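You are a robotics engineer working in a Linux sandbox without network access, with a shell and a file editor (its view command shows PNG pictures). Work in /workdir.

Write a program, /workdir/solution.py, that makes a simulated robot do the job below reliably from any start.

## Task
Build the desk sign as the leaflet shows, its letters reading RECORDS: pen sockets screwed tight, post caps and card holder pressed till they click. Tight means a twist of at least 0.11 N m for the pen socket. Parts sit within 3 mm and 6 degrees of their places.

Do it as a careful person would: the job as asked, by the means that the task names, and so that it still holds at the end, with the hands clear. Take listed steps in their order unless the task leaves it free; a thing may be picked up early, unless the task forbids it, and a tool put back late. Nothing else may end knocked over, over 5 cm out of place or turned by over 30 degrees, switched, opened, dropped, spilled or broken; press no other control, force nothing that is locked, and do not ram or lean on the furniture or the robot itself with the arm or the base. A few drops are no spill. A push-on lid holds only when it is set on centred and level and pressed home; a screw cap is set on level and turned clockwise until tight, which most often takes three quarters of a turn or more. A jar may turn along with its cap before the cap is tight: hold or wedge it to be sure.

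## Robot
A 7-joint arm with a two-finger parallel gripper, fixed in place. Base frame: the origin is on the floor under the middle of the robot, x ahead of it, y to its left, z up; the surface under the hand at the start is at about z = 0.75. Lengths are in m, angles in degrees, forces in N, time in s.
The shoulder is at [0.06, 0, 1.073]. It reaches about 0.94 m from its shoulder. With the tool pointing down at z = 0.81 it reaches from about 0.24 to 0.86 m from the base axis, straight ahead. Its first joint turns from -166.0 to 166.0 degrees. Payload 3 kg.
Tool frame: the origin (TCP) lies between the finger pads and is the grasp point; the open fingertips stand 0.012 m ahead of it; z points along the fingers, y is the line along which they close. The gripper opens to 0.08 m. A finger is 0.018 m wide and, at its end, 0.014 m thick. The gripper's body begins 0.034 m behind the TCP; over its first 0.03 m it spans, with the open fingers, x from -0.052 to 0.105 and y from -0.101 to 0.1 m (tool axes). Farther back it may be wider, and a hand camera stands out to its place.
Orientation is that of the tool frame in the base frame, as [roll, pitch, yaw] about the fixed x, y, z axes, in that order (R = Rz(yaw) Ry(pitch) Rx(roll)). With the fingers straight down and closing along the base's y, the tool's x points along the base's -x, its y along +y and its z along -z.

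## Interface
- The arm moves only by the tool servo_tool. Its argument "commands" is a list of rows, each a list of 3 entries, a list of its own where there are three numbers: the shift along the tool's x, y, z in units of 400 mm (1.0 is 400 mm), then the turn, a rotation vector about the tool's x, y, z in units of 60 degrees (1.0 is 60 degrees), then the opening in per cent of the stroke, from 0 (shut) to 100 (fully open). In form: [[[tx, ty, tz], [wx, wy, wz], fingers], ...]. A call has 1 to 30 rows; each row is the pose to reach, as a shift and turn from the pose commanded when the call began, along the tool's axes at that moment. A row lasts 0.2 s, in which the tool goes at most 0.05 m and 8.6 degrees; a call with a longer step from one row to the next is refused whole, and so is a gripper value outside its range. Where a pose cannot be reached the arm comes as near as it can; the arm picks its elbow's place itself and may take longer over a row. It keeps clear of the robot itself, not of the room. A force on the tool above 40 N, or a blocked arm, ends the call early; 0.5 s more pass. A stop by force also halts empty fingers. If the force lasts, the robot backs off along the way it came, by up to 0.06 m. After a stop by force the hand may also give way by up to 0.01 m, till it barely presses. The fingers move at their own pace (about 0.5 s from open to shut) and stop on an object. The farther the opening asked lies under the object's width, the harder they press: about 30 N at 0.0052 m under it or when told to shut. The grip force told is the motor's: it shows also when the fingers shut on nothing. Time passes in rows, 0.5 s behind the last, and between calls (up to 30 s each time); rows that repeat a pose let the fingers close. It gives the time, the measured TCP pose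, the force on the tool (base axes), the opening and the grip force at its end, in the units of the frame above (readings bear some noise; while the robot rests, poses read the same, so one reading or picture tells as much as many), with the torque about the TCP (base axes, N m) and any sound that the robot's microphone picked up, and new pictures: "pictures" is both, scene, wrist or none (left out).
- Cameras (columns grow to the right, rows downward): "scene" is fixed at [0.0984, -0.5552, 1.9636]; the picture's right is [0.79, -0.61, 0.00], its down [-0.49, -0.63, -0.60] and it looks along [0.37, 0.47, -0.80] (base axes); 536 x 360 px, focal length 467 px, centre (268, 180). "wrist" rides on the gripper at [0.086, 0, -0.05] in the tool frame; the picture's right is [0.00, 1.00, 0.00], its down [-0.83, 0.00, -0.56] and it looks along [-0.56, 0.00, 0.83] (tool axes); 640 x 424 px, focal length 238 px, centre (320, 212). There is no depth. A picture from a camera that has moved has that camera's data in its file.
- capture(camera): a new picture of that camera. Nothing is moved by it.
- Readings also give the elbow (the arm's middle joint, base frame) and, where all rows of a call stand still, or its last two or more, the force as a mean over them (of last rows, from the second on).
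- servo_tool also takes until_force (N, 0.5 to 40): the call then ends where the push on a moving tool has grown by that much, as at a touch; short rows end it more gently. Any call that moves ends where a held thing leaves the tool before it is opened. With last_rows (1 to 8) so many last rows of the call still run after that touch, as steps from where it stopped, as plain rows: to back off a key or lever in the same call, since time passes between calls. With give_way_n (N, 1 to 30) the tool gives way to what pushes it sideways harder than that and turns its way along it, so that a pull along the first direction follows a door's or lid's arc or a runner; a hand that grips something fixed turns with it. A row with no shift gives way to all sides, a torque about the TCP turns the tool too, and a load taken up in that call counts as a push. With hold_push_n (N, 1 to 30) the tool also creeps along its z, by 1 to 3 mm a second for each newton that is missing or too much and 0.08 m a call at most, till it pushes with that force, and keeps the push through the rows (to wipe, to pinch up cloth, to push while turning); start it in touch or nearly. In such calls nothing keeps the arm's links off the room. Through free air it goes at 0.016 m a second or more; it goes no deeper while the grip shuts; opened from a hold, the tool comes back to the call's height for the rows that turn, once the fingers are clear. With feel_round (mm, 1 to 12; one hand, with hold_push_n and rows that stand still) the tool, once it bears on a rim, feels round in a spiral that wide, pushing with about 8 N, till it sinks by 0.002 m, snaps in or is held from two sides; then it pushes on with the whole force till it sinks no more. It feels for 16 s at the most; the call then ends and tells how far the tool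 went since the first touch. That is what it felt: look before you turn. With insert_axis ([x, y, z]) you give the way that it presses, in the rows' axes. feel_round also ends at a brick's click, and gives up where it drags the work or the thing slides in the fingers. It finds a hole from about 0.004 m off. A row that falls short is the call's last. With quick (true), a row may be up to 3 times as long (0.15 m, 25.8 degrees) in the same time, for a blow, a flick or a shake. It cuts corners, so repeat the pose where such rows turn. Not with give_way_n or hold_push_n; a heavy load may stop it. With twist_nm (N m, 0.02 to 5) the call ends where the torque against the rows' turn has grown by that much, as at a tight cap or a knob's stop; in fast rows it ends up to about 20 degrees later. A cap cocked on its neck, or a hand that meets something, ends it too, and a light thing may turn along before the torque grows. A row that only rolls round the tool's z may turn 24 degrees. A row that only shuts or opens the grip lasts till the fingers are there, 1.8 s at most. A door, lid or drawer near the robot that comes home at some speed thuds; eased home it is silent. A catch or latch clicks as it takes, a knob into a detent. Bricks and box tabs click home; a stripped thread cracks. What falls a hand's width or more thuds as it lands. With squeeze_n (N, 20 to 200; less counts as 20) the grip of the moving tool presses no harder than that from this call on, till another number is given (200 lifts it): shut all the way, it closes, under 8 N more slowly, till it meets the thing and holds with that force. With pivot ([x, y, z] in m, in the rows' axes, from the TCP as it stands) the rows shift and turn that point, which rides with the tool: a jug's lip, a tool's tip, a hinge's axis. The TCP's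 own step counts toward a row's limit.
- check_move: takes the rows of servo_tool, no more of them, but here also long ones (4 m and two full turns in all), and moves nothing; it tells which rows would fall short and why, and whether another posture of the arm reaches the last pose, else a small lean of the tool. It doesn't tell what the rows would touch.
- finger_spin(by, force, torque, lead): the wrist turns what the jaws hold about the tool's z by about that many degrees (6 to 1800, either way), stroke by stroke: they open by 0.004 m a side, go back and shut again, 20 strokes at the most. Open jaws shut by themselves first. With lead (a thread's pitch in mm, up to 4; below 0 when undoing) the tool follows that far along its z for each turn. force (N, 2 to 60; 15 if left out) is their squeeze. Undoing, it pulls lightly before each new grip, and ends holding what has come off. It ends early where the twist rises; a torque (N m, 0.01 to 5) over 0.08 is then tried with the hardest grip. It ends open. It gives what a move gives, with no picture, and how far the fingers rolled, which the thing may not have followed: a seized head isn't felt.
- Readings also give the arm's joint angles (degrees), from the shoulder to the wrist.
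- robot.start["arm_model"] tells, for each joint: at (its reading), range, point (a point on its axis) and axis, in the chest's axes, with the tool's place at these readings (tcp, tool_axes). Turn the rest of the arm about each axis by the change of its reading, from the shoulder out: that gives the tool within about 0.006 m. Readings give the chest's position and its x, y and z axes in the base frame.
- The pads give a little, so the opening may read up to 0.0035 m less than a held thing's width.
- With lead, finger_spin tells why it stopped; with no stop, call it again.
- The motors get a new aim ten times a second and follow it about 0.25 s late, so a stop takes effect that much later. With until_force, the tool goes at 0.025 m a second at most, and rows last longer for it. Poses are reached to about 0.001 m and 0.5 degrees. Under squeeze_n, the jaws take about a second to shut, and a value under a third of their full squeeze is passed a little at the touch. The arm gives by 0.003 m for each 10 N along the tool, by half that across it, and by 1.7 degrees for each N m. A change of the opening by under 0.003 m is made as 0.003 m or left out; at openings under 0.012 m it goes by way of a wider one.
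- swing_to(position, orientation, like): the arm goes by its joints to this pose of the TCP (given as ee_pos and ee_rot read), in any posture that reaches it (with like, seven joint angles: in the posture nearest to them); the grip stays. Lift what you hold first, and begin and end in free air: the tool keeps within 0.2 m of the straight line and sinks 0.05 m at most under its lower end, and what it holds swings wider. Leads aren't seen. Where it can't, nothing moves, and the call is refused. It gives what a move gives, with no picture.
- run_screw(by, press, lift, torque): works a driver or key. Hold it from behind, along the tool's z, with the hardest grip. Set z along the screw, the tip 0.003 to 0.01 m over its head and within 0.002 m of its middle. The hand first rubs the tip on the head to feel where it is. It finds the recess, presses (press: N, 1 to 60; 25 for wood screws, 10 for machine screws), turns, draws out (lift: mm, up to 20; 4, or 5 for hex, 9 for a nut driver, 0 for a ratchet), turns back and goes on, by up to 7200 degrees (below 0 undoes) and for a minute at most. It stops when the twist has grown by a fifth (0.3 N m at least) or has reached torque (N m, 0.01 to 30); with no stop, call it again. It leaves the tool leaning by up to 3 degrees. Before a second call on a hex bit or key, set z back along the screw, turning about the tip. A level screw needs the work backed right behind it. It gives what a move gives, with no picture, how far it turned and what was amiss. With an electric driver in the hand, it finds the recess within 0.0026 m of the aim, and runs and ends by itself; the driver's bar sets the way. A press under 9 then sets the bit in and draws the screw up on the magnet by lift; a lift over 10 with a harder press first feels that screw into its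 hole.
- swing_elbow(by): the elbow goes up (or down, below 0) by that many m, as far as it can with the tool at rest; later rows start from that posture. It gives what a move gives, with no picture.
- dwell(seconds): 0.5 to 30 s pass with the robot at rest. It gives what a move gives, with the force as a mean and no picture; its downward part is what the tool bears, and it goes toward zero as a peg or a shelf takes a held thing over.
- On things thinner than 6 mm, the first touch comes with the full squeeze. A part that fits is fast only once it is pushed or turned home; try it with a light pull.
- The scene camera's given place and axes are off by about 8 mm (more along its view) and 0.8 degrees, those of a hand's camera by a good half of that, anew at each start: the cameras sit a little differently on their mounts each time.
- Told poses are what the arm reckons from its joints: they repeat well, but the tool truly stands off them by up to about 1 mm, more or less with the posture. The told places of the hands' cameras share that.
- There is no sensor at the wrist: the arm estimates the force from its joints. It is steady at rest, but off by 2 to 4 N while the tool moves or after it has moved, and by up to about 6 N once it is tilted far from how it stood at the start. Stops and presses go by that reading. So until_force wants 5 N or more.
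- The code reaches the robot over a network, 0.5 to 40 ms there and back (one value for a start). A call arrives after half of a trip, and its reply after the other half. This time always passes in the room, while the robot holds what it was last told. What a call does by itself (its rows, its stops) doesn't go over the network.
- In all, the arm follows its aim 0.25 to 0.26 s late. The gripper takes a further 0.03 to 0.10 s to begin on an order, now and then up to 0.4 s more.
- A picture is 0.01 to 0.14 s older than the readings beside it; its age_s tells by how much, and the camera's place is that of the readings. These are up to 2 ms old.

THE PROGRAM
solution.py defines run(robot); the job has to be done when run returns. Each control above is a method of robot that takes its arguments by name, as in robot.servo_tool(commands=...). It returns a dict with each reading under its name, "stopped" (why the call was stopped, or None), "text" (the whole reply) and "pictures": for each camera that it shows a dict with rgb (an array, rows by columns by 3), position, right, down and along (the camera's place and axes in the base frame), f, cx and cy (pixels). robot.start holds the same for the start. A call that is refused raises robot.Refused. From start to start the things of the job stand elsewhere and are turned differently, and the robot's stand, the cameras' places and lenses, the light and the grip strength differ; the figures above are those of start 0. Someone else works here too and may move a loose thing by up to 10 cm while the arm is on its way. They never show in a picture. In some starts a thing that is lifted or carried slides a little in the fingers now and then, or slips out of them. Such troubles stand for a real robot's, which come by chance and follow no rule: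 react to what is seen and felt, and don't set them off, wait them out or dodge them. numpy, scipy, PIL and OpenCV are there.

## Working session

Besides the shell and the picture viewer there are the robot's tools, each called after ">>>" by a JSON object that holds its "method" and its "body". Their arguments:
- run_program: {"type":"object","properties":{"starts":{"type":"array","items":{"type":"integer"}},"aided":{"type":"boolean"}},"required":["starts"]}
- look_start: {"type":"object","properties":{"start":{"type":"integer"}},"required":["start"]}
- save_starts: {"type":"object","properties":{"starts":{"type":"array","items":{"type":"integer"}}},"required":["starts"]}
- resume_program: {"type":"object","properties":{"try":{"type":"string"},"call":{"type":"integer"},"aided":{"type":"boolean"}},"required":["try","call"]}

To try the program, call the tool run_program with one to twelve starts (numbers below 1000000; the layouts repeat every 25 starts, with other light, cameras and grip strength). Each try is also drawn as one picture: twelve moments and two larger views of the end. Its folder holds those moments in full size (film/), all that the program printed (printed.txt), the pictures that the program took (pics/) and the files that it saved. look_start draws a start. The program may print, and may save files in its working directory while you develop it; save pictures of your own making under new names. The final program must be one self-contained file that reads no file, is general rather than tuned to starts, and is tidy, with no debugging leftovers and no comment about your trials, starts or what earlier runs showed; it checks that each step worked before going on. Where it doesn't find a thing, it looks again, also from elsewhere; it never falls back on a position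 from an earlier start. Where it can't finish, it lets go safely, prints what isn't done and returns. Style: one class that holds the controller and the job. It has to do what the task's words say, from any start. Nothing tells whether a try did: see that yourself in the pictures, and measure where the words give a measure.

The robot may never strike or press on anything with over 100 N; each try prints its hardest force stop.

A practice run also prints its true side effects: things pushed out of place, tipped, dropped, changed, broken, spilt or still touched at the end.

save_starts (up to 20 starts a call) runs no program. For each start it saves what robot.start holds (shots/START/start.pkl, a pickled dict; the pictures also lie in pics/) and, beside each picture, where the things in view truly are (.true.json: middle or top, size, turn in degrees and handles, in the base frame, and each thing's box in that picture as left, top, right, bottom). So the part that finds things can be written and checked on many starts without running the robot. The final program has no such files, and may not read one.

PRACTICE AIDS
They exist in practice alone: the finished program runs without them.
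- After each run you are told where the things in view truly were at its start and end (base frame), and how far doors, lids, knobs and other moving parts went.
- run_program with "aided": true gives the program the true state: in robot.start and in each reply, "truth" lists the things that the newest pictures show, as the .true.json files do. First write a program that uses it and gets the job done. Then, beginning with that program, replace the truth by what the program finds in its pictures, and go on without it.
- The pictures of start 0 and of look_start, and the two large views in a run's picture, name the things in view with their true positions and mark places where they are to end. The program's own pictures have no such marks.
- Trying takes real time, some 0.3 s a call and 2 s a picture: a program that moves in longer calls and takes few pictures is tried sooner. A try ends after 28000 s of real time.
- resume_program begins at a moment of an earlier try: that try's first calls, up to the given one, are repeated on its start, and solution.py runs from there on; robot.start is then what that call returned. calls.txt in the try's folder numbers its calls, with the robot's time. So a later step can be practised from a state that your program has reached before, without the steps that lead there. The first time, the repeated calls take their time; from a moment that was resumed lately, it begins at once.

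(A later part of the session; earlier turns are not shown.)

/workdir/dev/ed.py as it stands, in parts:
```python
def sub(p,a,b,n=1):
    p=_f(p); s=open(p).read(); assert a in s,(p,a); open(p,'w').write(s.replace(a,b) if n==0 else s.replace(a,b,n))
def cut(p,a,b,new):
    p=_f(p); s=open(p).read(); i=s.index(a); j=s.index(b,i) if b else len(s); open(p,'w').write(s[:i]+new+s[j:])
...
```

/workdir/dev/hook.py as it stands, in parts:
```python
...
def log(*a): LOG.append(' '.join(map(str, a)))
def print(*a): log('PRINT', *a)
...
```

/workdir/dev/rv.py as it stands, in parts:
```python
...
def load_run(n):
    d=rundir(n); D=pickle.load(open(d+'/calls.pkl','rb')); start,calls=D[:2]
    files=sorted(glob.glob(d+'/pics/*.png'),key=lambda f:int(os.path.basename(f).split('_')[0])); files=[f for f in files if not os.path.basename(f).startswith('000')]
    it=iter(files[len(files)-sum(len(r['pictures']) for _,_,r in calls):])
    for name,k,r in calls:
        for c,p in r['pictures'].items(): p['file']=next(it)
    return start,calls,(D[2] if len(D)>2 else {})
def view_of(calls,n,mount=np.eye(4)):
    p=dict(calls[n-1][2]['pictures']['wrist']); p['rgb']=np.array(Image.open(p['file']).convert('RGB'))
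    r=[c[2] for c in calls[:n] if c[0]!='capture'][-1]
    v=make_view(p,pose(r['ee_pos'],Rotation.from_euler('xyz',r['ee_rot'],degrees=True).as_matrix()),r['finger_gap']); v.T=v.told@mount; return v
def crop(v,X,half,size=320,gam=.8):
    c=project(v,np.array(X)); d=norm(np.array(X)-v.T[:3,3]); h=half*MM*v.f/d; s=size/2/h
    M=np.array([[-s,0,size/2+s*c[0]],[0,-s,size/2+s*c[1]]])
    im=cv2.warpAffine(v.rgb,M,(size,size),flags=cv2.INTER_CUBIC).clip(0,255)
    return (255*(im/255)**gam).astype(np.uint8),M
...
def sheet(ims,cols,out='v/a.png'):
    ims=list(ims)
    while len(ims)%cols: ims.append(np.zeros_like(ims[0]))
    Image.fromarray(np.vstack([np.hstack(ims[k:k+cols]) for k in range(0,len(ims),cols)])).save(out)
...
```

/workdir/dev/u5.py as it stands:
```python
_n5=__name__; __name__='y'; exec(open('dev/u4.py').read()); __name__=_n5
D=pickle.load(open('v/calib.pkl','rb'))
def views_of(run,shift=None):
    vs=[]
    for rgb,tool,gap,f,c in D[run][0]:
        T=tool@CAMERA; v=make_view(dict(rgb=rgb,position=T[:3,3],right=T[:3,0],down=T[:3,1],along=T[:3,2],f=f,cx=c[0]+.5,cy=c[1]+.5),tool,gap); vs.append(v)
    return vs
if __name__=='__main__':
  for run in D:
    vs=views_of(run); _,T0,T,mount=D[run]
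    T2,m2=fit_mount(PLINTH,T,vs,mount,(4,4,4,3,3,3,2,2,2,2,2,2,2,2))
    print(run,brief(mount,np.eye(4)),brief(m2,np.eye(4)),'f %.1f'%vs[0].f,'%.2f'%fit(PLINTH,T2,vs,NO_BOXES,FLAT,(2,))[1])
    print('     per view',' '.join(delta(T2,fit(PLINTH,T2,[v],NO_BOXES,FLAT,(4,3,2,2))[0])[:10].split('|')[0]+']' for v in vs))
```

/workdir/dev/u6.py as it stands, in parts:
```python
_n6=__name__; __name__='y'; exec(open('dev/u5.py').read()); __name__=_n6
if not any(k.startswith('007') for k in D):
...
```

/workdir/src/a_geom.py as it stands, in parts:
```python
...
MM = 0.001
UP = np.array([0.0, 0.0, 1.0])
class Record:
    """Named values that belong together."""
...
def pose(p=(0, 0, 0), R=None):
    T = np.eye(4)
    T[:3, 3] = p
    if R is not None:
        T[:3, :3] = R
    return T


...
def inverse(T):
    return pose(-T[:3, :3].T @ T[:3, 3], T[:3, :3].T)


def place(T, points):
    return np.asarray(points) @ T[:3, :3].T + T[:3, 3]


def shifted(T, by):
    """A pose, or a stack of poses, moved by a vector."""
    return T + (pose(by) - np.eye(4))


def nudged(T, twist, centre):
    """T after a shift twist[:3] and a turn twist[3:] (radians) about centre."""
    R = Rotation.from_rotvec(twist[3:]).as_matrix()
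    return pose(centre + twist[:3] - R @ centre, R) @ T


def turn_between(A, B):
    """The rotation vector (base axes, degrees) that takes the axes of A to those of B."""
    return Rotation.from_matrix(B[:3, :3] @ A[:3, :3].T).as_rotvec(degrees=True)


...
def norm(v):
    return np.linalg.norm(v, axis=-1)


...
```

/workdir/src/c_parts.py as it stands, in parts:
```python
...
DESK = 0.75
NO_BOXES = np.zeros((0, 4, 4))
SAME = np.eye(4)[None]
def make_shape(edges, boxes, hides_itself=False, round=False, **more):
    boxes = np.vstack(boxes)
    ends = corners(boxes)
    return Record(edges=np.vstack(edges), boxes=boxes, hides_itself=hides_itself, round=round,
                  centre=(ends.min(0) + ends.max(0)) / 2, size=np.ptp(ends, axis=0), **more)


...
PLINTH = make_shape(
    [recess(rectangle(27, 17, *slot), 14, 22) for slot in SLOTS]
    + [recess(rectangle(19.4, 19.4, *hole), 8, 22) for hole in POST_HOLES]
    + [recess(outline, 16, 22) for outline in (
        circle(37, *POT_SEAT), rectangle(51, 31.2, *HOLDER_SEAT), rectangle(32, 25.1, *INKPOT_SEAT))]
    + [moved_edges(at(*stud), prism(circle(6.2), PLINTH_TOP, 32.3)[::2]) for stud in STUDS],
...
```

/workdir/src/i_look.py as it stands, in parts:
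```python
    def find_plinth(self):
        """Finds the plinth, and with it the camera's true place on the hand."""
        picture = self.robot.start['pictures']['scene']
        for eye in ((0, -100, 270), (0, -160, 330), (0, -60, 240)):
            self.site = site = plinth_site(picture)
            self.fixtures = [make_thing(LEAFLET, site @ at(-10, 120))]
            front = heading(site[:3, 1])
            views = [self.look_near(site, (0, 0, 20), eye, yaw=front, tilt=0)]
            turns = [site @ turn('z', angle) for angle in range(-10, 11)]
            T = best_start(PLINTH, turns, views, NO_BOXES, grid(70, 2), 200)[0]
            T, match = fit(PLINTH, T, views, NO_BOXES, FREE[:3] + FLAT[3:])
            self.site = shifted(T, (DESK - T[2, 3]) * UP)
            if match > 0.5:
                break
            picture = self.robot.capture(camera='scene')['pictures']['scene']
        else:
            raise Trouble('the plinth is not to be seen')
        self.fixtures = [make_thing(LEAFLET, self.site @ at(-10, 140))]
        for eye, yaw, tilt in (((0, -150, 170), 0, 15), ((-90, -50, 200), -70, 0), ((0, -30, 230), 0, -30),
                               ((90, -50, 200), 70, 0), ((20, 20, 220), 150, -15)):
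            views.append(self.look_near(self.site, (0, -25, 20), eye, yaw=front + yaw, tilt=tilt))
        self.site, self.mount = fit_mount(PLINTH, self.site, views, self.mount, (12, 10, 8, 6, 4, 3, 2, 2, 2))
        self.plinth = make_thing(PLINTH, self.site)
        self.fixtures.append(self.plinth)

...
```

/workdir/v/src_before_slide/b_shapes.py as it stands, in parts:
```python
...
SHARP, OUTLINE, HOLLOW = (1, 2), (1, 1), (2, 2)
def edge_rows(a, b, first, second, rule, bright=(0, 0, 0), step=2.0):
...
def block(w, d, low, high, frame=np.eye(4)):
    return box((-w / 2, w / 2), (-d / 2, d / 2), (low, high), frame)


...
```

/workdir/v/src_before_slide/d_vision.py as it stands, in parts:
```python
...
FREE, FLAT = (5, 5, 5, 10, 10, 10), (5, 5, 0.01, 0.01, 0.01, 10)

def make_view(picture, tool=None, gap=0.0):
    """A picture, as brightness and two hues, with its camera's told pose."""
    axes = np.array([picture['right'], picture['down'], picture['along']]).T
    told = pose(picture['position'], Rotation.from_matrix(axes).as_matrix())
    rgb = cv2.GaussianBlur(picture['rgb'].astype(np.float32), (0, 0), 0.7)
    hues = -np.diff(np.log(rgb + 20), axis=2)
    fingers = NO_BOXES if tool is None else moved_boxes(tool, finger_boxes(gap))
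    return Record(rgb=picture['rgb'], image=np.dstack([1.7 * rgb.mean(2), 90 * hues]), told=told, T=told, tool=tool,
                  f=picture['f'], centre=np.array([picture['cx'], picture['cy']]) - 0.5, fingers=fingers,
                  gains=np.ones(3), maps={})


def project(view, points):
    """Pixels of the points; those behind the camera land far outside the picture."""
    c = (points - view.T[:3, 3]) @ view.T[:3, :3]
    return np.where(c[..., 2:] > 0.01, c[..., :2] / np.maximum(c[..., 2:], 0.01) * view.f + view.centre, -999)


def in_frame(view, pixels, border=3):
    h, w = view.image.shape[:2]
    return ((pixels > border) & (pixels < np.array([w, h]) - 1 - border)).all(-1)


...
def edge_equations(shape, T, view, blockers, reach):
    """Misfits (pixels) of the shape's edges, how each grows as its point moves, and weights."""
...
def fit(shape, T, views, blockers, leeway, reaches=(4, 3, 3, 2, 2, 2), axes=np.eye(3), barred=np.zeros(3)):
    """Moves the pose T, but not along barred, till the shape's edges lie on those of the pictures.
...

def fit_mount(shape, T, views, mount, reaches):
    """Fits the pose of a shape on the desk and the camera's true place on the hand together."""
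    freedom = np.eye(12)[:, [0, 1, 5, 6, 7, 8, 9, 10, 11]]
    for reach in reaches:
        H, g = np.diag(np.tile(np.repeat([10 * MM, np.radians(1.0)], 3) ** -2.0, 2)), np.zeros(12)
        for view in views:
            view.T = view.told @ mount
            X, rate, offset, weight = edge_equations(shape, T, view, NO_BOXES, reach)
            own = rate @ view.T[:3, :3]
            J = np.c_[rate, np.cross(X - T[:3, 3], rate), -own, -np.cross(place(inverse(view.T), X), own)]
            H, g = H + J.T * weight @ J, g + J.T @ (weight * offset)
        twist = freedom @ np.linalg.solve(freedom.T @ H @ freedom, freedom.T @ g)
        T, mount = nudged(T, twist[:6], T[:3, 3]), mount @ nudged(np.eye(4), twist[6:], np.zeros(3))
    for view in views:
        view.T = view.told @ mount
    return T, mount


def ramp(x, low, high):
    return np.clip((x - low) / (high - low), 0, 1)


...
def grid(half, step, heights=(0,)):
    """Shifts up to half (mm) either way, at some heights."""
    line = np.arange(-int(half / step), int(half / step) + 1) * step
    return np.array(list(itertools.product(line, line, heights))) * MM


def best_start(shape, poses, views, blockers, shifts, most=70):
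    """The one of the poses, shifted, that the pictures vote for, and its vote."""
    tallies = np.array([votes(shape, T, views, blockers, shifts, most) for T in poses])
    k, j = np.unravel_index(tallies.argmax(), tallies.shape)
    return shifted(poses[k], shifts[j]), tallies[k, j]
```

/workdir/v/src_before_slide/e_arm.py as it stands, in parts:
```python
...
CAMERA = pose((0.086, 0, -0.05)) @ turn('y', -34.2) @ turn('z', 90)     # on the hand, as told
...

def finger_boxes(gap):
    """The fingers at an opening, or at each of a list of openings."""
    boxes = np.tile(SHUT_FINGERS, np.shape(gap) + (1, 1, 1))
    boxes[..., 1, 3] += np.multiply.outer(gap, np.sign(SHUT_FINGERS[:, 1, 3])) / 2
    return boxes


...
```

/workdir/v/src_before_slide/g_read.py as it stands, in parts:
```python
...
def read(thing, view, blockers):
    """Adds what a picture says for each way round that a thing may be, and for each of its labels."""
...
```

View /workdir/v/a.png

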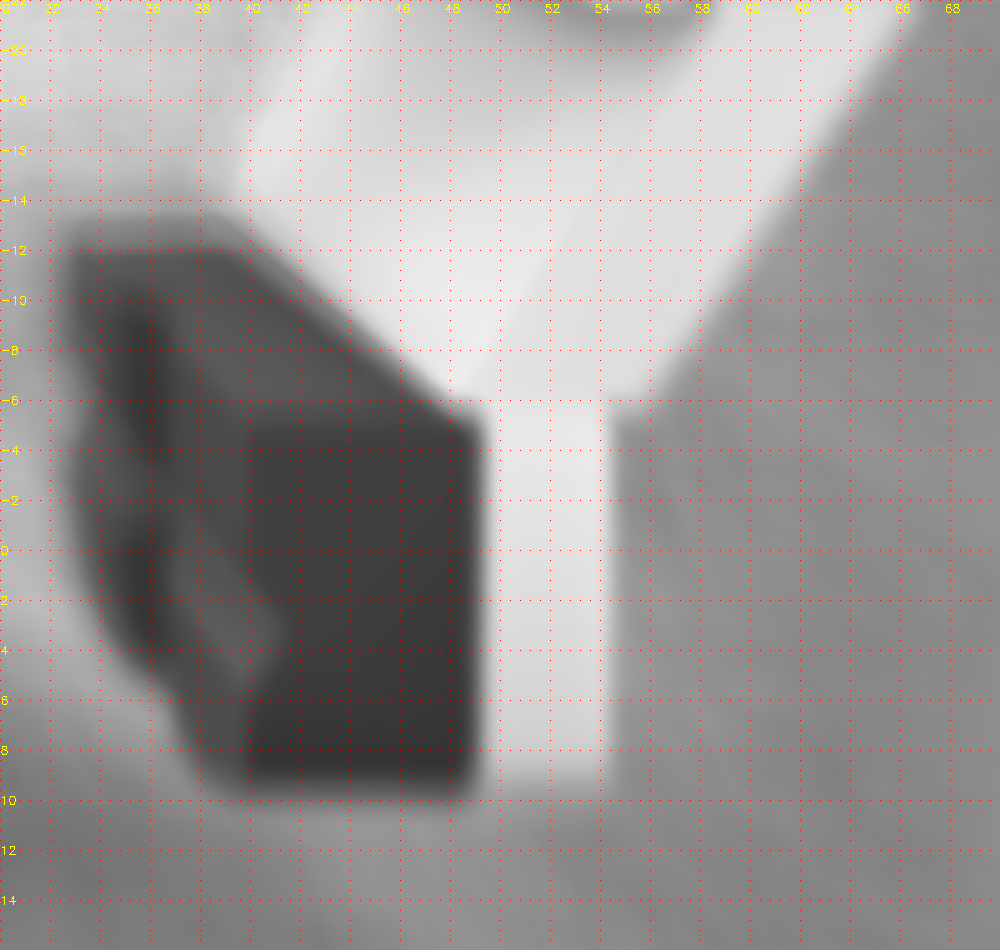

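```bash
cd /workdir; cat > /tmp/e.py <<'EOF'
exec(open('dev/ed.py').read())
sub('e','''

def finger_boxes(gap):''','''FACING = np.array([1.0, 0.0, 0.0])
OPEN_FINGERS = make_shape(      # their lines that face the camera, by y and z, and the side that is paler
    [edge_rows([9, side * y0, z0], [9, side * y1, z1], FACING, FACING, HOLLOW, (0, side * paler, 0), 1.5)
     for side in (-1, 1) for y0, z0, y1, z1, paler in (
         (49.3, -5, 49.3, 9, 1), (54.4, -5, 54.4, 9, -1), (40.5, 9.7, 54, 9.7, 0), (47.4, -5.9, 40, -12.3, 1), (56.3, -6, 65, -19.5, -1))],
    [block(18, 108, -20, 10)])


def finger_boxes(gap):''')
sub('d','''def make_view(picture, tool=None, gap=0.0):
    """A picture, as brightness and two hues, with its camera's told pose."""
    axes = np.array([picture['right'], picture['down'], picture['along']]).T
    told = pose(picture['position'], Rotation.from_matrix(axes).as_matrix())
''','''def make_view(picture, tool=None, gap=0.0):
    """A picture, as brightness and two hues, with its camera's told pose; the hand's goes by the tool's."""
    axes = np.array([picture['right'], picture['down'], picture['along']]).T
    told = pose(picture['position'], Rotation.from_matrix(axes).as_matrix()) if tool is None else tool @ CAMERA
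''')
cut('d','def fit_mount','def ramp','''def fit_mount(shape, T, views):
    """Fits the camera's true place on the hand to the open fingers and to a shape on the desk, and that shape's pose."""
    in_hand = [Record(**{**vars(view), 'T': CAMERA, 'fingers': NO_BOXES}) for view in views]
    fingers = best_start(OPEN_FINGERS, SAME, in_hand, NO_BOXES, grid(16, 1, range(-16, 17)), 50)[0]
    mount, freedom = inverse(fingers @ CAMERA) @ CAMERA, np.eye(12)[:, [0, 1, 5, 6, 7, 8, 9, 10, 11]]
    for view in views:
        view.T = view.told @ mount
    T = best_start(shape, [T], views[:1], NO_BOXES, grid(20, 1), 200)[0]
    for reach in (8, 7, 6, 5, 4, 4, 3, 3, 2, 2, 2, 2):
        H, g = np.diag(np.tile(np.repeat([10 * MM, np.radians(1.0)], 3) ** -2.0, 2)), np.zeros(12)
        for what, where, view in [(shape, T, view) for view in views] + [(OPEN_FINGERS, SAME[0], view) for view in in_hand]:
            view.T = (view.told if what is shape else CAMERA) @ mount
            X, rate, offset, weight = edge_equations(what, where, view, NO_BOXES, reach)
            own, moves = rate @ view.T[:3, :3], rate * (what is shape)
            J = np.c_[moves, np.cross(X - T[:3, 3], moves), -own, -np.cross(place(inverse(view.T), X), own)]
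            H, g = H + J.T * weight @ J, g + J.T @ (weight * offset)
        twist = freedom @ np.linalg.solve(freedom.T @ H @ freedom, freedom.T @ g)
        T, mount = nudged(T, twist[:6], T[:3, 3]), mount @ nudged(np.eye(4), twist[6:], np.zeros(3))
    for view in views:
        view.T = view.told @ mount
    return T, mount


''')
sub('i','fit_mount(PLINTH, self.site, views, self.mount, (12, 10, 8, 6, 4, 3, 2, 2, 2))','fit_mount(PLINTH, self.site, views)')
EOF
cat dev/ed.py; python /tmp/e.py; cat > dev/u7.py <<'EOF'
_n6=__name__; __name__='y'; exec(open('dev/u5.py').read()); __name__=_n6
import time
lines=np.cumsum([0]+[len(edge_rows([9,y0,z0],[9,y1,z1],FACING,FACING,HOLLOW,step=1.5)) for y0,z0,y1,z1 in ((49.3,-5,49.3,9),(54.4,-5,54.4,9),(40.5,9.7,54,9.7),(47.4,-5.9,40,-12.3),(56.3,-6,65,-19.5))]*2)
offs=[];dm=[]
for run in D:
    vs=views_of(run); _,T0,T,mount=D[run]
    # line offsets under the plinth-only mount
    row=[]
    for v in vs:
        h=Record(**{**vars(v),'T':CAMERA@mount,'fingers':NO_BOXES}); X,rate,off,w=edge_equations(OPEN_FINGERS,np.eye(4),h,NO_BOXES,3)
        if len(X)!=lines[-1]: continue
        r=rate*[0,1,1]; d=r*(off/norm(r)**2)[:,None]/MM*np.c_[0*X[:,0],np.sign(X[:,1]),1+0*X[:,0]]
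        row.append([np.median(d[a:b],0)[1:] for a,b in zip(lines,lines[1:])])
    offs.append(np.median(row,0))
    t0=time.time(); T1=fit(PLINTH,best_start(PLINTH,[T0],vs[:1],NO_BOXES,grid(30,2),200)[0],vs[:1],NO_BOXES,FREE[:3]+FLAT[3:])[0]; T1=shifted(T1,(DESK-T1[2,3])*UP)
    T2,m2=fit_mount(PLINTH,T1,vs); dm.append(np.r_[(m2-mount)[:3,3]/MM,turn_between(mount,m2),(T2-T)[:2,3]/MM])
    if norm(dm[-1][:3])>1: print(run,np.round(dm[-1],1),'%.1fs'%(time.time()-t0))
print(np.mean(offs,0).T); print(np.std(offs,0).T); print(np.mean(dm,0),np.std(dm,0))
EOF
OMP_NUM_THREADS=1 python dev/u7.py
```

```text
def sub(p,a,b,n=1):
    p=_f(p); s=open(p).read(); assert a in s,(p,a); open(p,'w').write(s.replace(a,b) if n==0 else s.replace(a,b,n))
def cut(p,a,b,new):
    p=_f(p); s=open(p).read(); i=s.index(a); j=s.index(b,i) if b else len(s); open(p,'w').write(s[:i]+new+s[j:])
def _f(p):
    import glob
    return glob.glob(f'/workdir/src/{p}_*.py')[0] if len(p)==1 else '/workdir/'+pTraceback (most recent call last):
  File "/workdir/dev/u7.py", line 16, in <module>
    T2,m2=fit_mount(PLINTH,T1,vs); dm.append(np.r_[(m2-mount)[:3,3]/MM,turn_between(mount,m2),(T2-T)[:2,3]/MM])
          ~~~~~~~~~^^^^^^^^^^^^^^
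  File "src/d_vision.py", line 129, in fit_mount
    fingers = best_start(OPEN_FINGERS, SAME, in_hand, NO_BOXES, grid(16, 1, range(-16, 17)), 50)[0]
              ~~~~~~~~~~^^^^^^^^^^^^^^^^^^^^^^^^^^^^^^^^^^^^^^^^^^^^^^^^^^^^^^^^^^^^^^^^^^^^^^^^
  File "src/d_vision.py", line 211, in best_start
    tallies = np.array([votes(shape, T, views, blockers, shifts, most) for T in poses])
                        ~~~~~^^^^^^^^^^^^^^^^^^^^^^^^^^^^^^^^^^^^^^^^^
  File "src/d_vision.py", line 195, in votes
    total += sample(edge_field(view), pixels).reshape(len(shifts), -1) @ np.c_[u * u - v * v, 2 * u * v].ravel()
             ~~~~~~^^^^^^^^^^^^^^^^^^^^^^^^^^
  File "src/d_vision.py", line 33, in sample
    return cv2.remap(image, pixels.astype(np.float32), None, cv2.INTER_LINEAR)
           ~~~~~~~~~^^^^^^^^^^^^^^^^^^^^^^^^^^^^^^^^^^^^^^^^^^^^^^^^^^^^^^^^^^
cv2.error: OpenCV(4.12.0) /io/opencv/modules/imgproc/src/imgwarp.cpp:1713: error: (-215:Assertion failed) dst.cols < SHRT_MAX && dst.rows < SHRT_MAX && src.cols < SHRT_MAX && src.rows < SHRT_MAX in function 'remap'
```

```bash
cd /workdir; sed -i 's/grid(16, 1, range(-16, 17)), 50)/grid(15, 1, range(-15, 16)), 50)/' src/d_vision.py; OMP_NUM_THREADS=1 python dev/u7.py
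```

```text
018_start1 [-1.   0.6 -0.4  0.1  0.3 -0.2  0.   0.1] 0.5s
022_start0 [-1.4 -0.  -0.1 -0.   0.4 -0.3 -0.   0.1] 0.5s
006_start4 [-0.  -1.   0.5 -0.1  0.  -0.1 -0.  -0. ] 0.6s
007_start17 [-0.8 -0.8  0.5 -0.1  0.2 -0.1  0.1  0. ] 0.5s
007_start18 [-0.4 -1.3  0.6 -0.2  0.1  0.1  0.1  0. ] 0.5s
007_start19 [ 0.1 -0.8  0.9 -0.1 -0.  -0.   0.1 -0. ] 0.5s
007_start23 [-0.3 -1.   0.5 -0.2  0.1  0.1  0.1 -0. ] 0.5s
[[-0.24 -0.08  0.   -0.   -0.34  0.14 -0.03 -0.    0.24  0.05]
 [ 0.    0.   -0.1   0.   -0.22 -0.    0.    0.11 -0.27  0.03]]
[[0.26 0.31 0.   0.32 0.35 0.29 0.33 0.   0.32 0.46]
 [0.   0.   0.56 0.38 0.23 0.   0.   0.6  0.37 0.3 ]]
[-0.21 -0.17  0.15 -0.    0.04  0.03  0.03 -0.01] [0.36 0.49 0.45 0.08 0.11 0.16 0.04 0.05]
```

```bash
cd /workdir; cat > dev/lg.sh <<'EOF'
#!/bin/bash
# lg.sh RUN FROMPATTERN [lines] [width]
f=$(ls -d runs/$1 runs/$1* 2>/dev/null | head -1)/log.txt
awk -v p="$2" '$0~p{s=1} s' $f | grep -v "^  File\|^    [a-z(~]\|^        " | sed "s/,\? *{\?'stops so far': '[^']*'}\?//" | grep -v "servo_  z .* gap [0-9.]* *$" | uniq | head -${3:-60} | cut -c1-${4:-170}
EOF
dev/lg.sh 022_start0 "STEP #354" 52; python dev/rv.py 022_start0 half=45 357 360 366 371 385 387 394 402 427 435 487 495
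```

```text
STEP #354 6 post cap  
  TAKE #354 post cap   (-440.1 150.0 -0.0 | -0.0 0.0 100.5) tool (-439.2 142.9 18.1 | 177.7 -34.7 98.7) open 32 cost 16.1 rough cpu 52
   refit #357 post cap 0.68 (-440.6 150.5 -0.0 | 0.0 0.0 100.6) [-0.5 0.5 -0.0 | -0.0 0.0 0.0] [ 0.  -1.2]
     #359 servo_ until_for=9 z 18.8 F [-1.0, 0.4, 2.7] gap 40.6
   refit #360 post cap 0.59 (-440.3 150.0 -0.0 | 0.0 0.0 99.6) [0.3 -0.5 0.0 | -0.0 0.0 -1.0] [ 0.  -1.9]
   hold #366 0.62 [0.8 -0.8 0.1 | -0.0 -0.4 0.1]
     #368 servo_ until_for=6 z 19.3 F [-1.5, 1.1, 1.7] gap 25.5 row 11: touch
   refit #371 post cap 0.64 (-440.0 -259.5 -0.0 | -0.0 0.0 75.8) [0.0 -0.2 0.0 | 0.0 0.0 0.5] [ 0.  -2.8]
STEP #371 6 post cap  
  TAKE #371 post cap   (-440.0 -259.5 -0.0 | -0.0 0.0 75.8) tool (-440.0 -259.5 15.0 | -180.0 -0.0 -104.2) open 31 cost 1.1 home cpu 52
   refit #376 post cap 0.69 (-436.4 -259.9 0.0 | -0.0 0.0 74.7) [3.7 -0.4 0.0 | 0.0 -0.0 -1.0] [ 0.  -3.4]
     #378 servo_ until_for=9 z 14.9 F [0.6, -0.9, -0.6] gap 38.6
   refit #379 post cap 0.64 (-436.3 -260.5 0.0 | -0.0 -0.0 74.8) [0.1 -0.6 0.0 | 0.0 -0.0 0.1] [ 0. -4.]
  OVER #381
   hold #385 0.35 [0.5 -1.3 -0.9 | 0.0 -2.1 -0.0]
   follow #385 plinth 0.59 [1.7 -3.4 0.0 | 0.0 0.0 0.0]
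   refit #385 post 0.63 (94.6 48.0 8.0 | 0.0 -0.0 176.8) [0.5 -0.1 0.0 | 0.0 -0.0 -1.5] [ 2.4 -0.5]
   seat [0.6 -0.1 0.0 | 0.0 0.0 0.0]
   hold #387 0.56 [1.0 -1.5 -0.7 | -0.0 0.2 -0.1]
   follow #387 plinth 0.60 [0.0 0.4 -0.0 | 0.0 0.0 -0.1]
   refit #387 post 0.58 (94.3 48.0 8.0 | 0.0 -0.0 175.3) [-0.4 -0.2 0.0 | 0.0 -0.0 -1.4] [ 2.8 -0.5]
   seat [0.2 -0.3 0.0 | 0.0 0.0 0.0]
     #389 servo_ until_for=7 z 110.7 F [-0.2, -1.2, 0.7] gap 25.2 row 6: touch
     #390 servo_ hold_push=10 feel_roun=2.5 z 110.7 F [-1.2, -0.6, 10.7] gap 25.2  {'the tool went since the first touch': [-0.0003, 0.0024, -0.0002]
     #391 servo_ until_for=7 z 109.7 F [0.0, 0.7, 0.6] gap 25.2 row 5: touch
  OVER #392
   hold #394 0.59 [0.1 -0.1 0.1 | -0.1 0.2 -0.0]
   follow #394 plinth 0.60 [-0.2 -0.0 -0.0 | 0.0 0.0 -0.0]
   refit #394 post 0.62 (94.9 48.0 8.0 | 0.0 -0.0 176.2) [0.8 0.1 0.0 | 0.0 -0.0 0.9] [ 2.8 -0.5]
   seat [0.9 -0.2 0.0 | 0.0 0.0 0.0]
     #397 servo_ until_for=7 z 110.6 F [0.1, -0.3, 0.3] gap 25.2 row 7: touch
     #398 servo_ hold_push=10 feel_roun=4 z 110.3 F [-1.8, 0.0, 7.2] gap 25.2  {'the tool went since the first touch': [0.0003, 0.0005, 0.0]
     #399 servo_ until_for=7 z 110.2 F [-1.3, -0.1, 2.2] gap 25.5 row 4: touch
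  OVER #400
   hold #402 0.62 [0.1 -0.1 -0.1 | -0.2 0.3 0.0]
   follow #402 plinth 0.58 [-0.1 -0.0 0.0 | -0.0 0.0 0.0]
   refit #402 post 0.67 (94.8 48.0 8.0 | 0.0 -0.0 176.7) [-0.1 0.0 -0.0 | 0.0 -0.0 0.5] [ 3.2 -0.5]
   seat [0.9 -0.2 0.0 | 0.0 0.0 0.0]
     #405 servo_ until_for=7 z 110.5 F [0.2, 0.2, 0.2] gap 25.5 row 6: touch
     #406 servo_ hold_push=10 feel_roun=5 z 111.7 F [-1.4, 3.0, 6.5] gap 25.5  {'the tool went since the first touch': [0.0026, -0.0046, 0.0012]
     #407 servo_ until_for=7 z 111.1 F [0.2, 0.7, -0.2] gap 25.5 row 5: touch
PRINT the post cap does not go in
   hold #412 0.64 [0.2 -0.2 0.0 | -0.3 0.8 0.2]
     #414 servo_ until_for=6 z 14.8 F [-0.6, -1.0, 2.1] gap 25.5 row 11: touch
   refit #417 post cap 0.74 (-481.2 -256.8 -0.0 | -0.0 0.0 59.3) [-2.3 2.7 -0.0 | 0.0 -0.0 -1.0] [ 0.  -6.3]
STEP #417 6 post cap  
  TAKE #417 post cap   (-481.2 -256.8 -0.0 | -0.0 0.0 59.3) tool (-481.2 -256.8 15.0 | -180.0 -0.0 -120.7) open 31 cost 1.0 home cpu 54
   refit #419 post cap 0.75 (-480.9 -256.8 -0.0 | -0.0 -0.0 59.5) [0.2 -0.0 0.0 | 0.0 -0.0 0.2] [ 0. -7.]
     #421 servo_ until_for=9 z 14.6 F [-0.4, -0.3, 0.8] gap 39.4
   refit #422 post cap 0.68 (-480.8 -257.0 -0.0 | -0.0 -0.0 59.5) [0.2 -0.3 0.0 | 0.0 -0.0 0.1] [ 0.  -7.6]
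  OVER #424
   hold #427 0.42 [-0.1 -0.1 -0.8 | 0.0 -1.8 -0.0]
```

View /workdir/v/a.png

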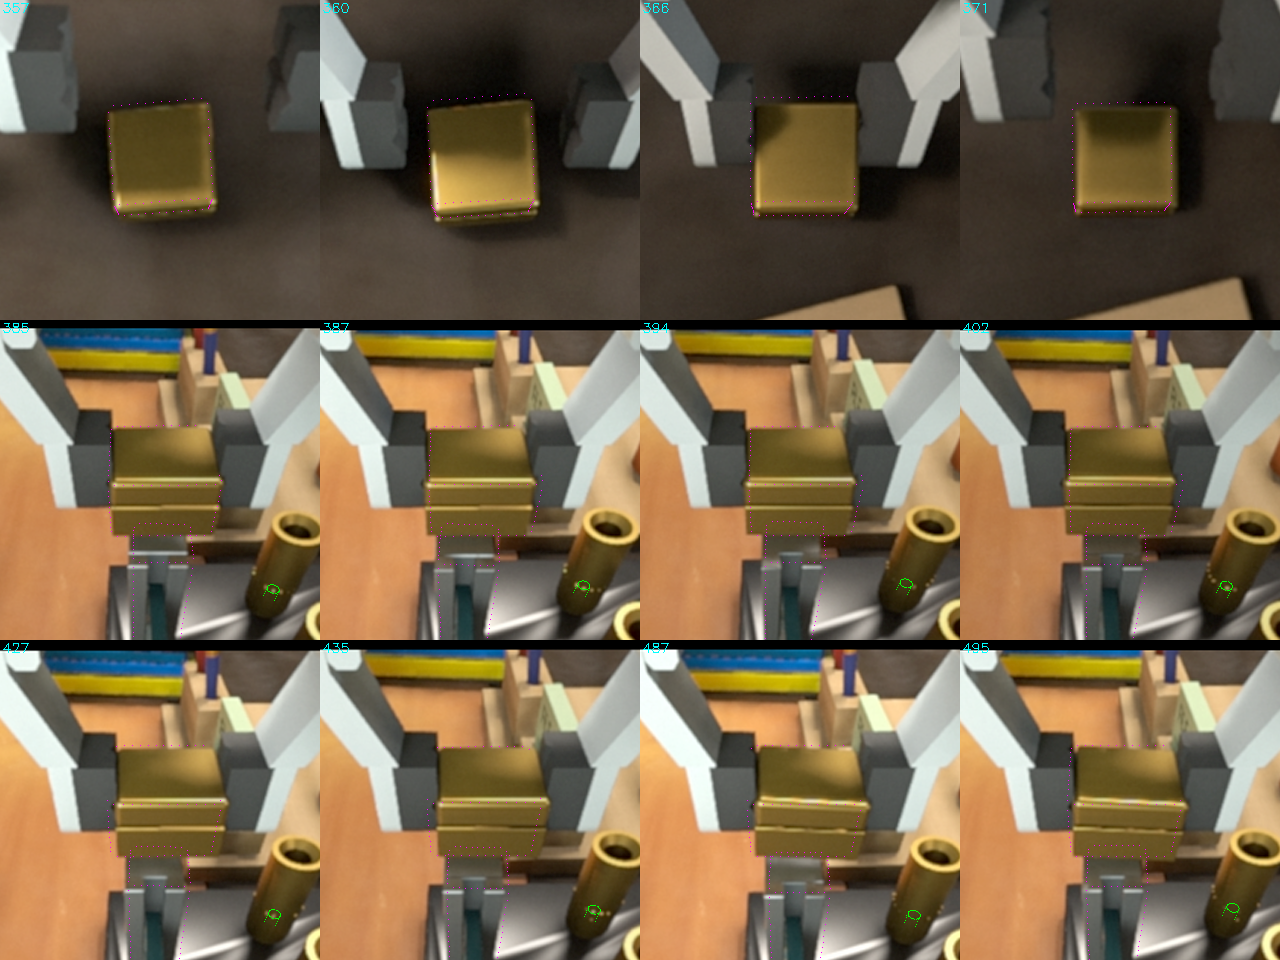

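```bash
cd /workdir; dev/lg.sh 022_start0 "TAKE #541" 90 150 | grep -v "follow\|STEP"; python dev/rv.py 022_start0 half=70 579 584 589 600 603 608 628 633 645 650 656 665
```

```text
Traceback (most recent call last):
  File "/workdir/dev/rv.py", line 34, in <module>
    v=view_of(calls,n,X.get('mount',np.eye(4))); tr=[t for t in X.get('trace',[]) if t[0]==n]
  File "/workdir/dev/rv.py", line 16, in view_of
    p=dict(calls[n-1][2]['pictures']['wrist']); p['rgb']=np.array(Image.open(p['file']).convert('RGB'))
           ~~~~~~~~~~~~~~~~~~~~~~~~~^^^^^^^^^
KeyError: 'wrist'
```

View /workdir/v/a.png

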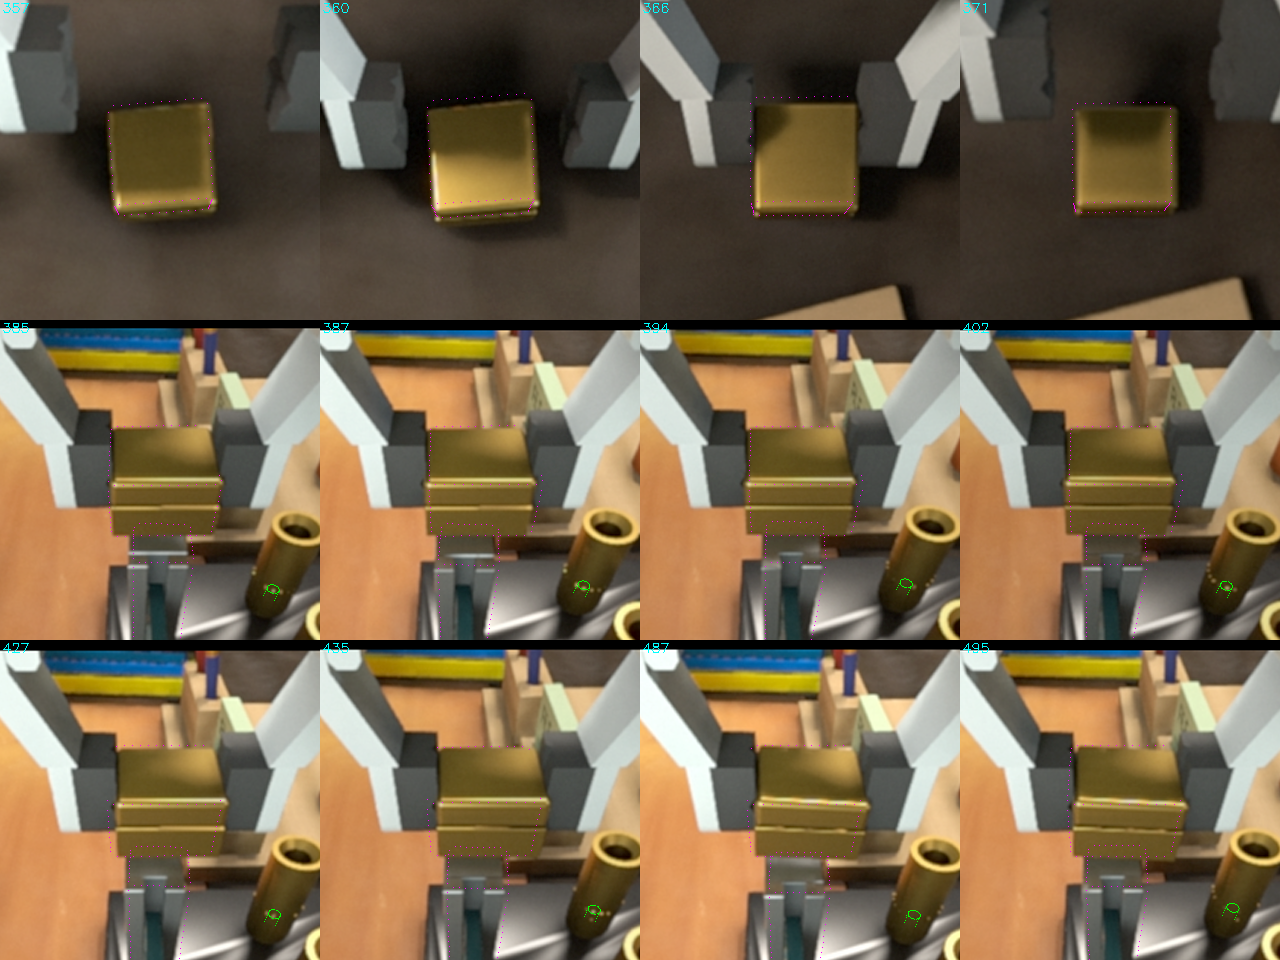

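```bash
cd /workdir; sed -i "s/        v=view_of(calls,n,X.get('mount',np.eye(4))); tr=/        n=next(k for k in range(n,len(calls)+1) if 'wrist' in calls[k-1][2]['pictures'])\n        v=view_of(calls,n,X.get('mount',np.eye(4))); tr=/" dev/rv.py; dev/lg.sh 022_start0 "TAKE #571" 82 150 | grep -v "follow\|STEP\|until_for=9"; python dev/rv.py 022_start0 half=70 574 584 589 600 603 608 628 633 645 650 656 665
```

```text
  TAKE #571 card holder None (404.8 -208.3 48.0 | 180.0 0.0 94.9) tool (404.8 -208.3 38.0 | -180.0 -0.0 -85.1) open 36 cost 19.3 aside cpu 74
   refit #574 card holder 0.58 (405.1 -207.9 48.0 | 180.0 0.0 95.3) [0.3 0.5 -0.0 | 0.0 0.0 0.3] 
   refit #577 card holder 0.38 (404.8 -207.8 48.0 | 180.0 -0.0 96.4) [-0.3 0.1 -0.0 | 0.0 0.0 1.1] 
   hold #584 0.10 [-0.1 -0.0 -0.2 | 0.1 0.2 -0.2]
     #586 servo_ until_for=6 z 23.6 F [0.9, -0.9, 0.4] gap 29.9 row 14: touch
   refit #589 card holder 0.61 (-477.0 -259.8 34.0 | 180.0 0.0 74.7) [3.5 -0.2 0.0 | 0.0 -0.0 -0.6] 
  TAKE #589 card holder None (-477.0 -259.8 34.0 | 180.0 0.0 74.7) tool (-478.6 -265.6 27.4 | -180.0 30.0 -105.3) open 36 cost 16.5 aside cpu 75
   refit #592 card holder 0.46 (-477.2 -259.7 34.0 | 180.0 0.0 75.6) [-0.2 0.1 -0.0 | -0.0 0.0 0.9] 
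   refit #595 card holder 0.24 (-477.2 -259.7 34.0 | 180.0 0.0 75.6) [0.0 0.0 0.0 | 0.0 0.0 0.0] 
   hold #600 0.38 [2.3 0.1 4.8 | -0.3 15.1 0.3]
   hold #603 0.56 [0.5 -0.0 1.5 | -0.3 0.3 0.1]
     #605 servo_ until_for=6 z 37.7 F [-1.1, 2.1, 0.5] gap 30.2 row 9: touch
   refit #608 card holder 0.20 (-16.8 -179.9 25.0 | -62.6 90.0 -62.3) [0.0 0.0 0.0 | 0.0 0.0 0.0] 
  FORGET #608 card holder (-16.8 -179.9 25.0 | -62.6 90.0 -62.3)
PRINT the card holder is not where it was
  FOUND #617 card holder 0.67 (-0.1 -178.3 25.0 | 109.2 90.0 -69.5)
  SEEK #617 card holder 1 -> 0
  TAKE #617 card holder None (-0.1 -178.3 25.0 | 109.2 90.0 -69.5) tool (-20.2 -178.8 36.6 | 180.0 -15.0 1.3) open 36 cost 13.1 aside cpu 79
   refit #620 card holder 0.88 (-0.9 -178.6 25.0 | 65.6 90.0 -113.9) [-0.8 -0.0 0.0 | -0.0 0.0 -0.9] 
   refit #623 card holder 0.61 (-0.4 -178.4 25.0 | 57.2 90.0 -121.8) [0.6 0.0 0.0 | -0.0 0.0 0.5] 
   hold #628 0.30 [0.8 -1.8 -0.7 | 0.2 0.6 -0.1]
     #630 servo_ until_for=6 z 37.0 F [-1.3, 0.5, -0.2] gap 29.9 row 9: touch
   refit #633 card holder 0.83 (-13.4 -184.9 25.0 | -41.8 90.0 -28.0) [2.6 -0.8 0.0 | 0.0 -0.0 -1.4] 
  TAKE #633 card holder None (-13.4 -184.9 25.0 | -41.8 90.0 -28.0) tool (15.7 -177.7 35.4 | 180.0 30.0 13.8) open 36 cost 9.9 aside cpu 79
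   refit #637 card holder 0.70 (-14.9 -181.3 25.0 | -75.8 90.0 -61.6) [-1.5 3.7 -0.0 | -0.0 0.0 0.4] 
   refit #640 card holder 0.64 (-14.7 -181.1 25.0 | -69.6 90.0 -55.1) [0.2 0.2 0.0 | 0.0 -0.0 0.2] 
   hold #645 0.72 [0.3 -0.8 -1.1 | -0.1 -0.5 0.4]
     #647 servo_ until_for=6 z 30.7 F [-2.0, 1.2, 0.7] gap 29.9 row 11: touch
   refit #650 card holder 0.84 (-481.0 -260.2 -0.0 | -0.0 0.0 89.9) [-0.4 -1.2 0.0 | -0.0 0.0 -0.4] 
  TAKE #650 card holder None (-481.0 -260.2 -0.0 | -0.0 0.0 89.9) tool (-481.0 -260.2 25.0 | 180.0 -0.0 -0.1) open 56 cost 2.7 home cpu 80
   refit #653 card holder 0.68 (-478.9 -258.0 -0.0 | 0.0 0.0 90.1) [2.1 2.2 -0.0 | -0.0 0.0 0.2] 
   refit #656 card holder 0.34 (-478.8 -257.9 -0.0 | -0.0 0.0 91.0) [0.0 0.1 -0.0 | -0.0 -0.0 0.9] 
  OVER #659
     #660 servo_  z 105.1 F [-0.9, 1.8, -0.6] gap 0.0 row 18: the held thing left the tool
  FORGET #660 card holder (-47.0 -8.2 80.3 | -0.2 -0.5 178.5)
PRINT the card holder slipped out
  FOUND #669 card holder 0.57 (-63.1 10.6 39.0 | 90.0 0.0 -171.7)
  SEEK #669 card holder 1 -> 0
  TAKE #669 card holder None (-63.1 10.6 39.0 | 90.0 0.0 -171.7) tool (-64.6 17.3 51.5 | 174.6 -11.8 103.3) open 59 cost 15.4 rough cpu 84
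   refit #672 card holder 0.57 (-63.1 10.6 39.0 | 90.0 0.0 -171.7) [0.0 0.0 0.0 | 0.0 0.0 0.0] 
   refit #675 card holder 0.57 (-63.1 10.6 39.0 | 90.0 0.0 -171.7) [0.0 0.0 0.0 | 0.0 0.0 0.0] 
PRINT the card holder cannot be put down so
   hold #683 0.32 [0.2 -0.3 -0.0 | -0.7 -2.2 0.3]
     #685 servo_ until_for=6 z 29.1 F [-0.9, 0.5, 0.7] gap 49.9 row 10: touch
   refit #688 card holder 0.67 (492.8 -275.2 15.0 | 90.0 -0.0 -136.3) [0.1 -2.8 -0.0 | -0.0 -0.0 -1.5] 
  TAKE #688 card holder None (492.8 -275.2 15.0 | 90.0 -0.0 -136.3) tool (481.1 -262.7 20.4 | 175.2 -2.7 -48.0) open 57 cost 13.8 rough cpu 85
   refit #692 card holder 0.66 (495.4 -272.5 15.0 | 90.0 -0.0 -136.1) [2.6 2.7 0.0 | 0.0 0.0 0.1] 
   refit #695 card holder 0.53 (495.5 -273.6 15.0 | 90.0 -0.0 -136.4) [0.2 -1.0 -0.0 | -0.0 -0.0 -0.3] 
PRINT the card holder cannot be put down so
   hold #701 0.30 [0.8 -1.3 -0.5 | 1.5 0.9 -0.4]
     #703 servo_ until_for=6 z 20.0 F [0.1, 0.6, 1.4] gap 50.8 row 12: touch
   refit #706 card holder 0.75 (488.1 -272.9 15.0 | 90.0 -0.0 -148.8) [-0.6 1.2 0.0 | 0.0 0.0 0.9] 
  TAKE #706 card holder None (488.1 -272.9 15.0 | 90.0 -0.0 -148.8) tool (479.4 -258.1 20.4 | 175.2 -2.7 -60.5) open 57 cost 13.8 rough cpu 86
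   refit #708 card holder 0.72 (488.1 -273.0 15.0 | 90.0 -0.0 -149.0) [0.1 -0.1 0.0 | 0.0 0.0 -0.2] 
   refit #711 card holder 0.51 (488.0 -274.2 15.0 | 90.0 -0.0 -149.3) [-0.0 -1.1 -0.0 | -0.0 -0.0 -0.3] 
PRINT the card holder cannot be put down so
   hold #717 0.23 [0.6 -1.0 -0.6 | 0.8 0.1 -0.2]
     #719 servo_ until_for=6 z 21.4 F [-0.6, 1.3, 1.3] gap 51.0 row 11: touch
   refit #722 card holder 0.76 (488.1 -273.1 15.0 | 90.0 -0.0 -148.5) [-0.8 1.4 0.0 | 0.0 0.0 1.2] 
  TAKE #722 card holder None (488.1 -273.1 15.0 | 90.0 -0.0 -148.5) tool (479.4 -258.3 20.4 | 175.2 -2.7 -60.2) open 57 cost 13.8 rough cpu 87
```

View /workdir/v/a.png

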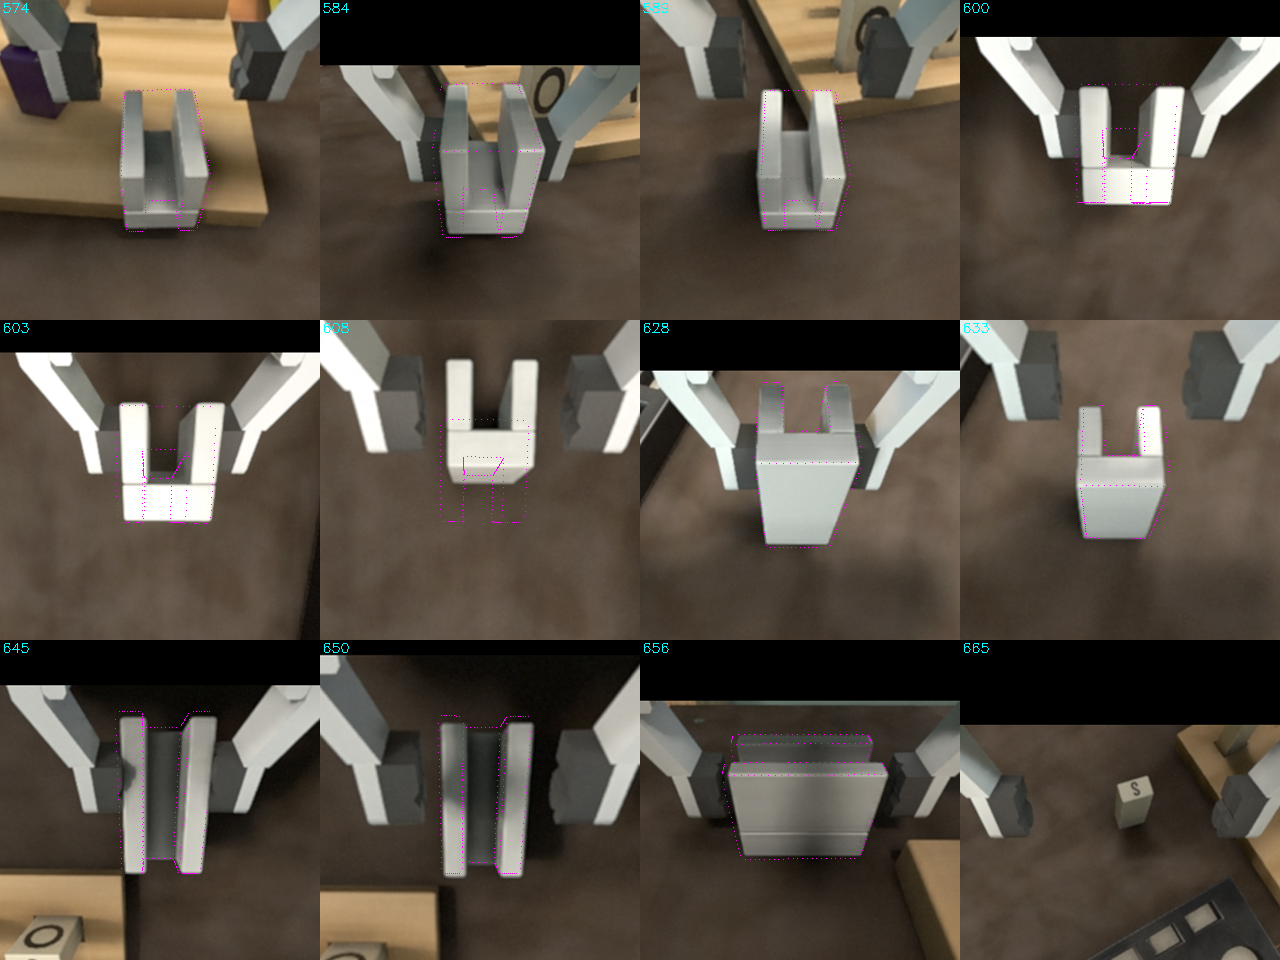

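```bash
cd /workdir; cat > dev/watch.py <<'EOF'
"""watch.py RUN x y z half from to [max] : crops round a point of the plinth frame in each picture that shows it"""
_n=__name__; __name__='x'; exec(open('dev/rv.py').read())
start,calls,X=load_run(sys.argv[1]); a=list(map(float,sys.argv[2:])); p=place(X['plinth'],np.array(a[:3])*MM); ims=[]
for n in range(int(a[4]),min(int(a[5]),len(calls))+1):
    if 'wrist' in calls[n-1][2]['pictures']:
        v=view_of(calls,n,X['mount'])
        if in_frame(v,project(v,p),15):
            im=crop(v,p,a[3],212)[0]; cv2.putText(im,str(n),(2,12),0,.45,(0,255,255)); ims.append(im)
m=int(a[6]) if len(a)>6 else 18
sheet([ims[k] for k in np.unique(np.linspace(0,len(ims)-1,m).astype(int))],6)
EOF
python dev/watch.py 022_start0 -89 58 60 90 320 785 24
```

```text
(no output)
```

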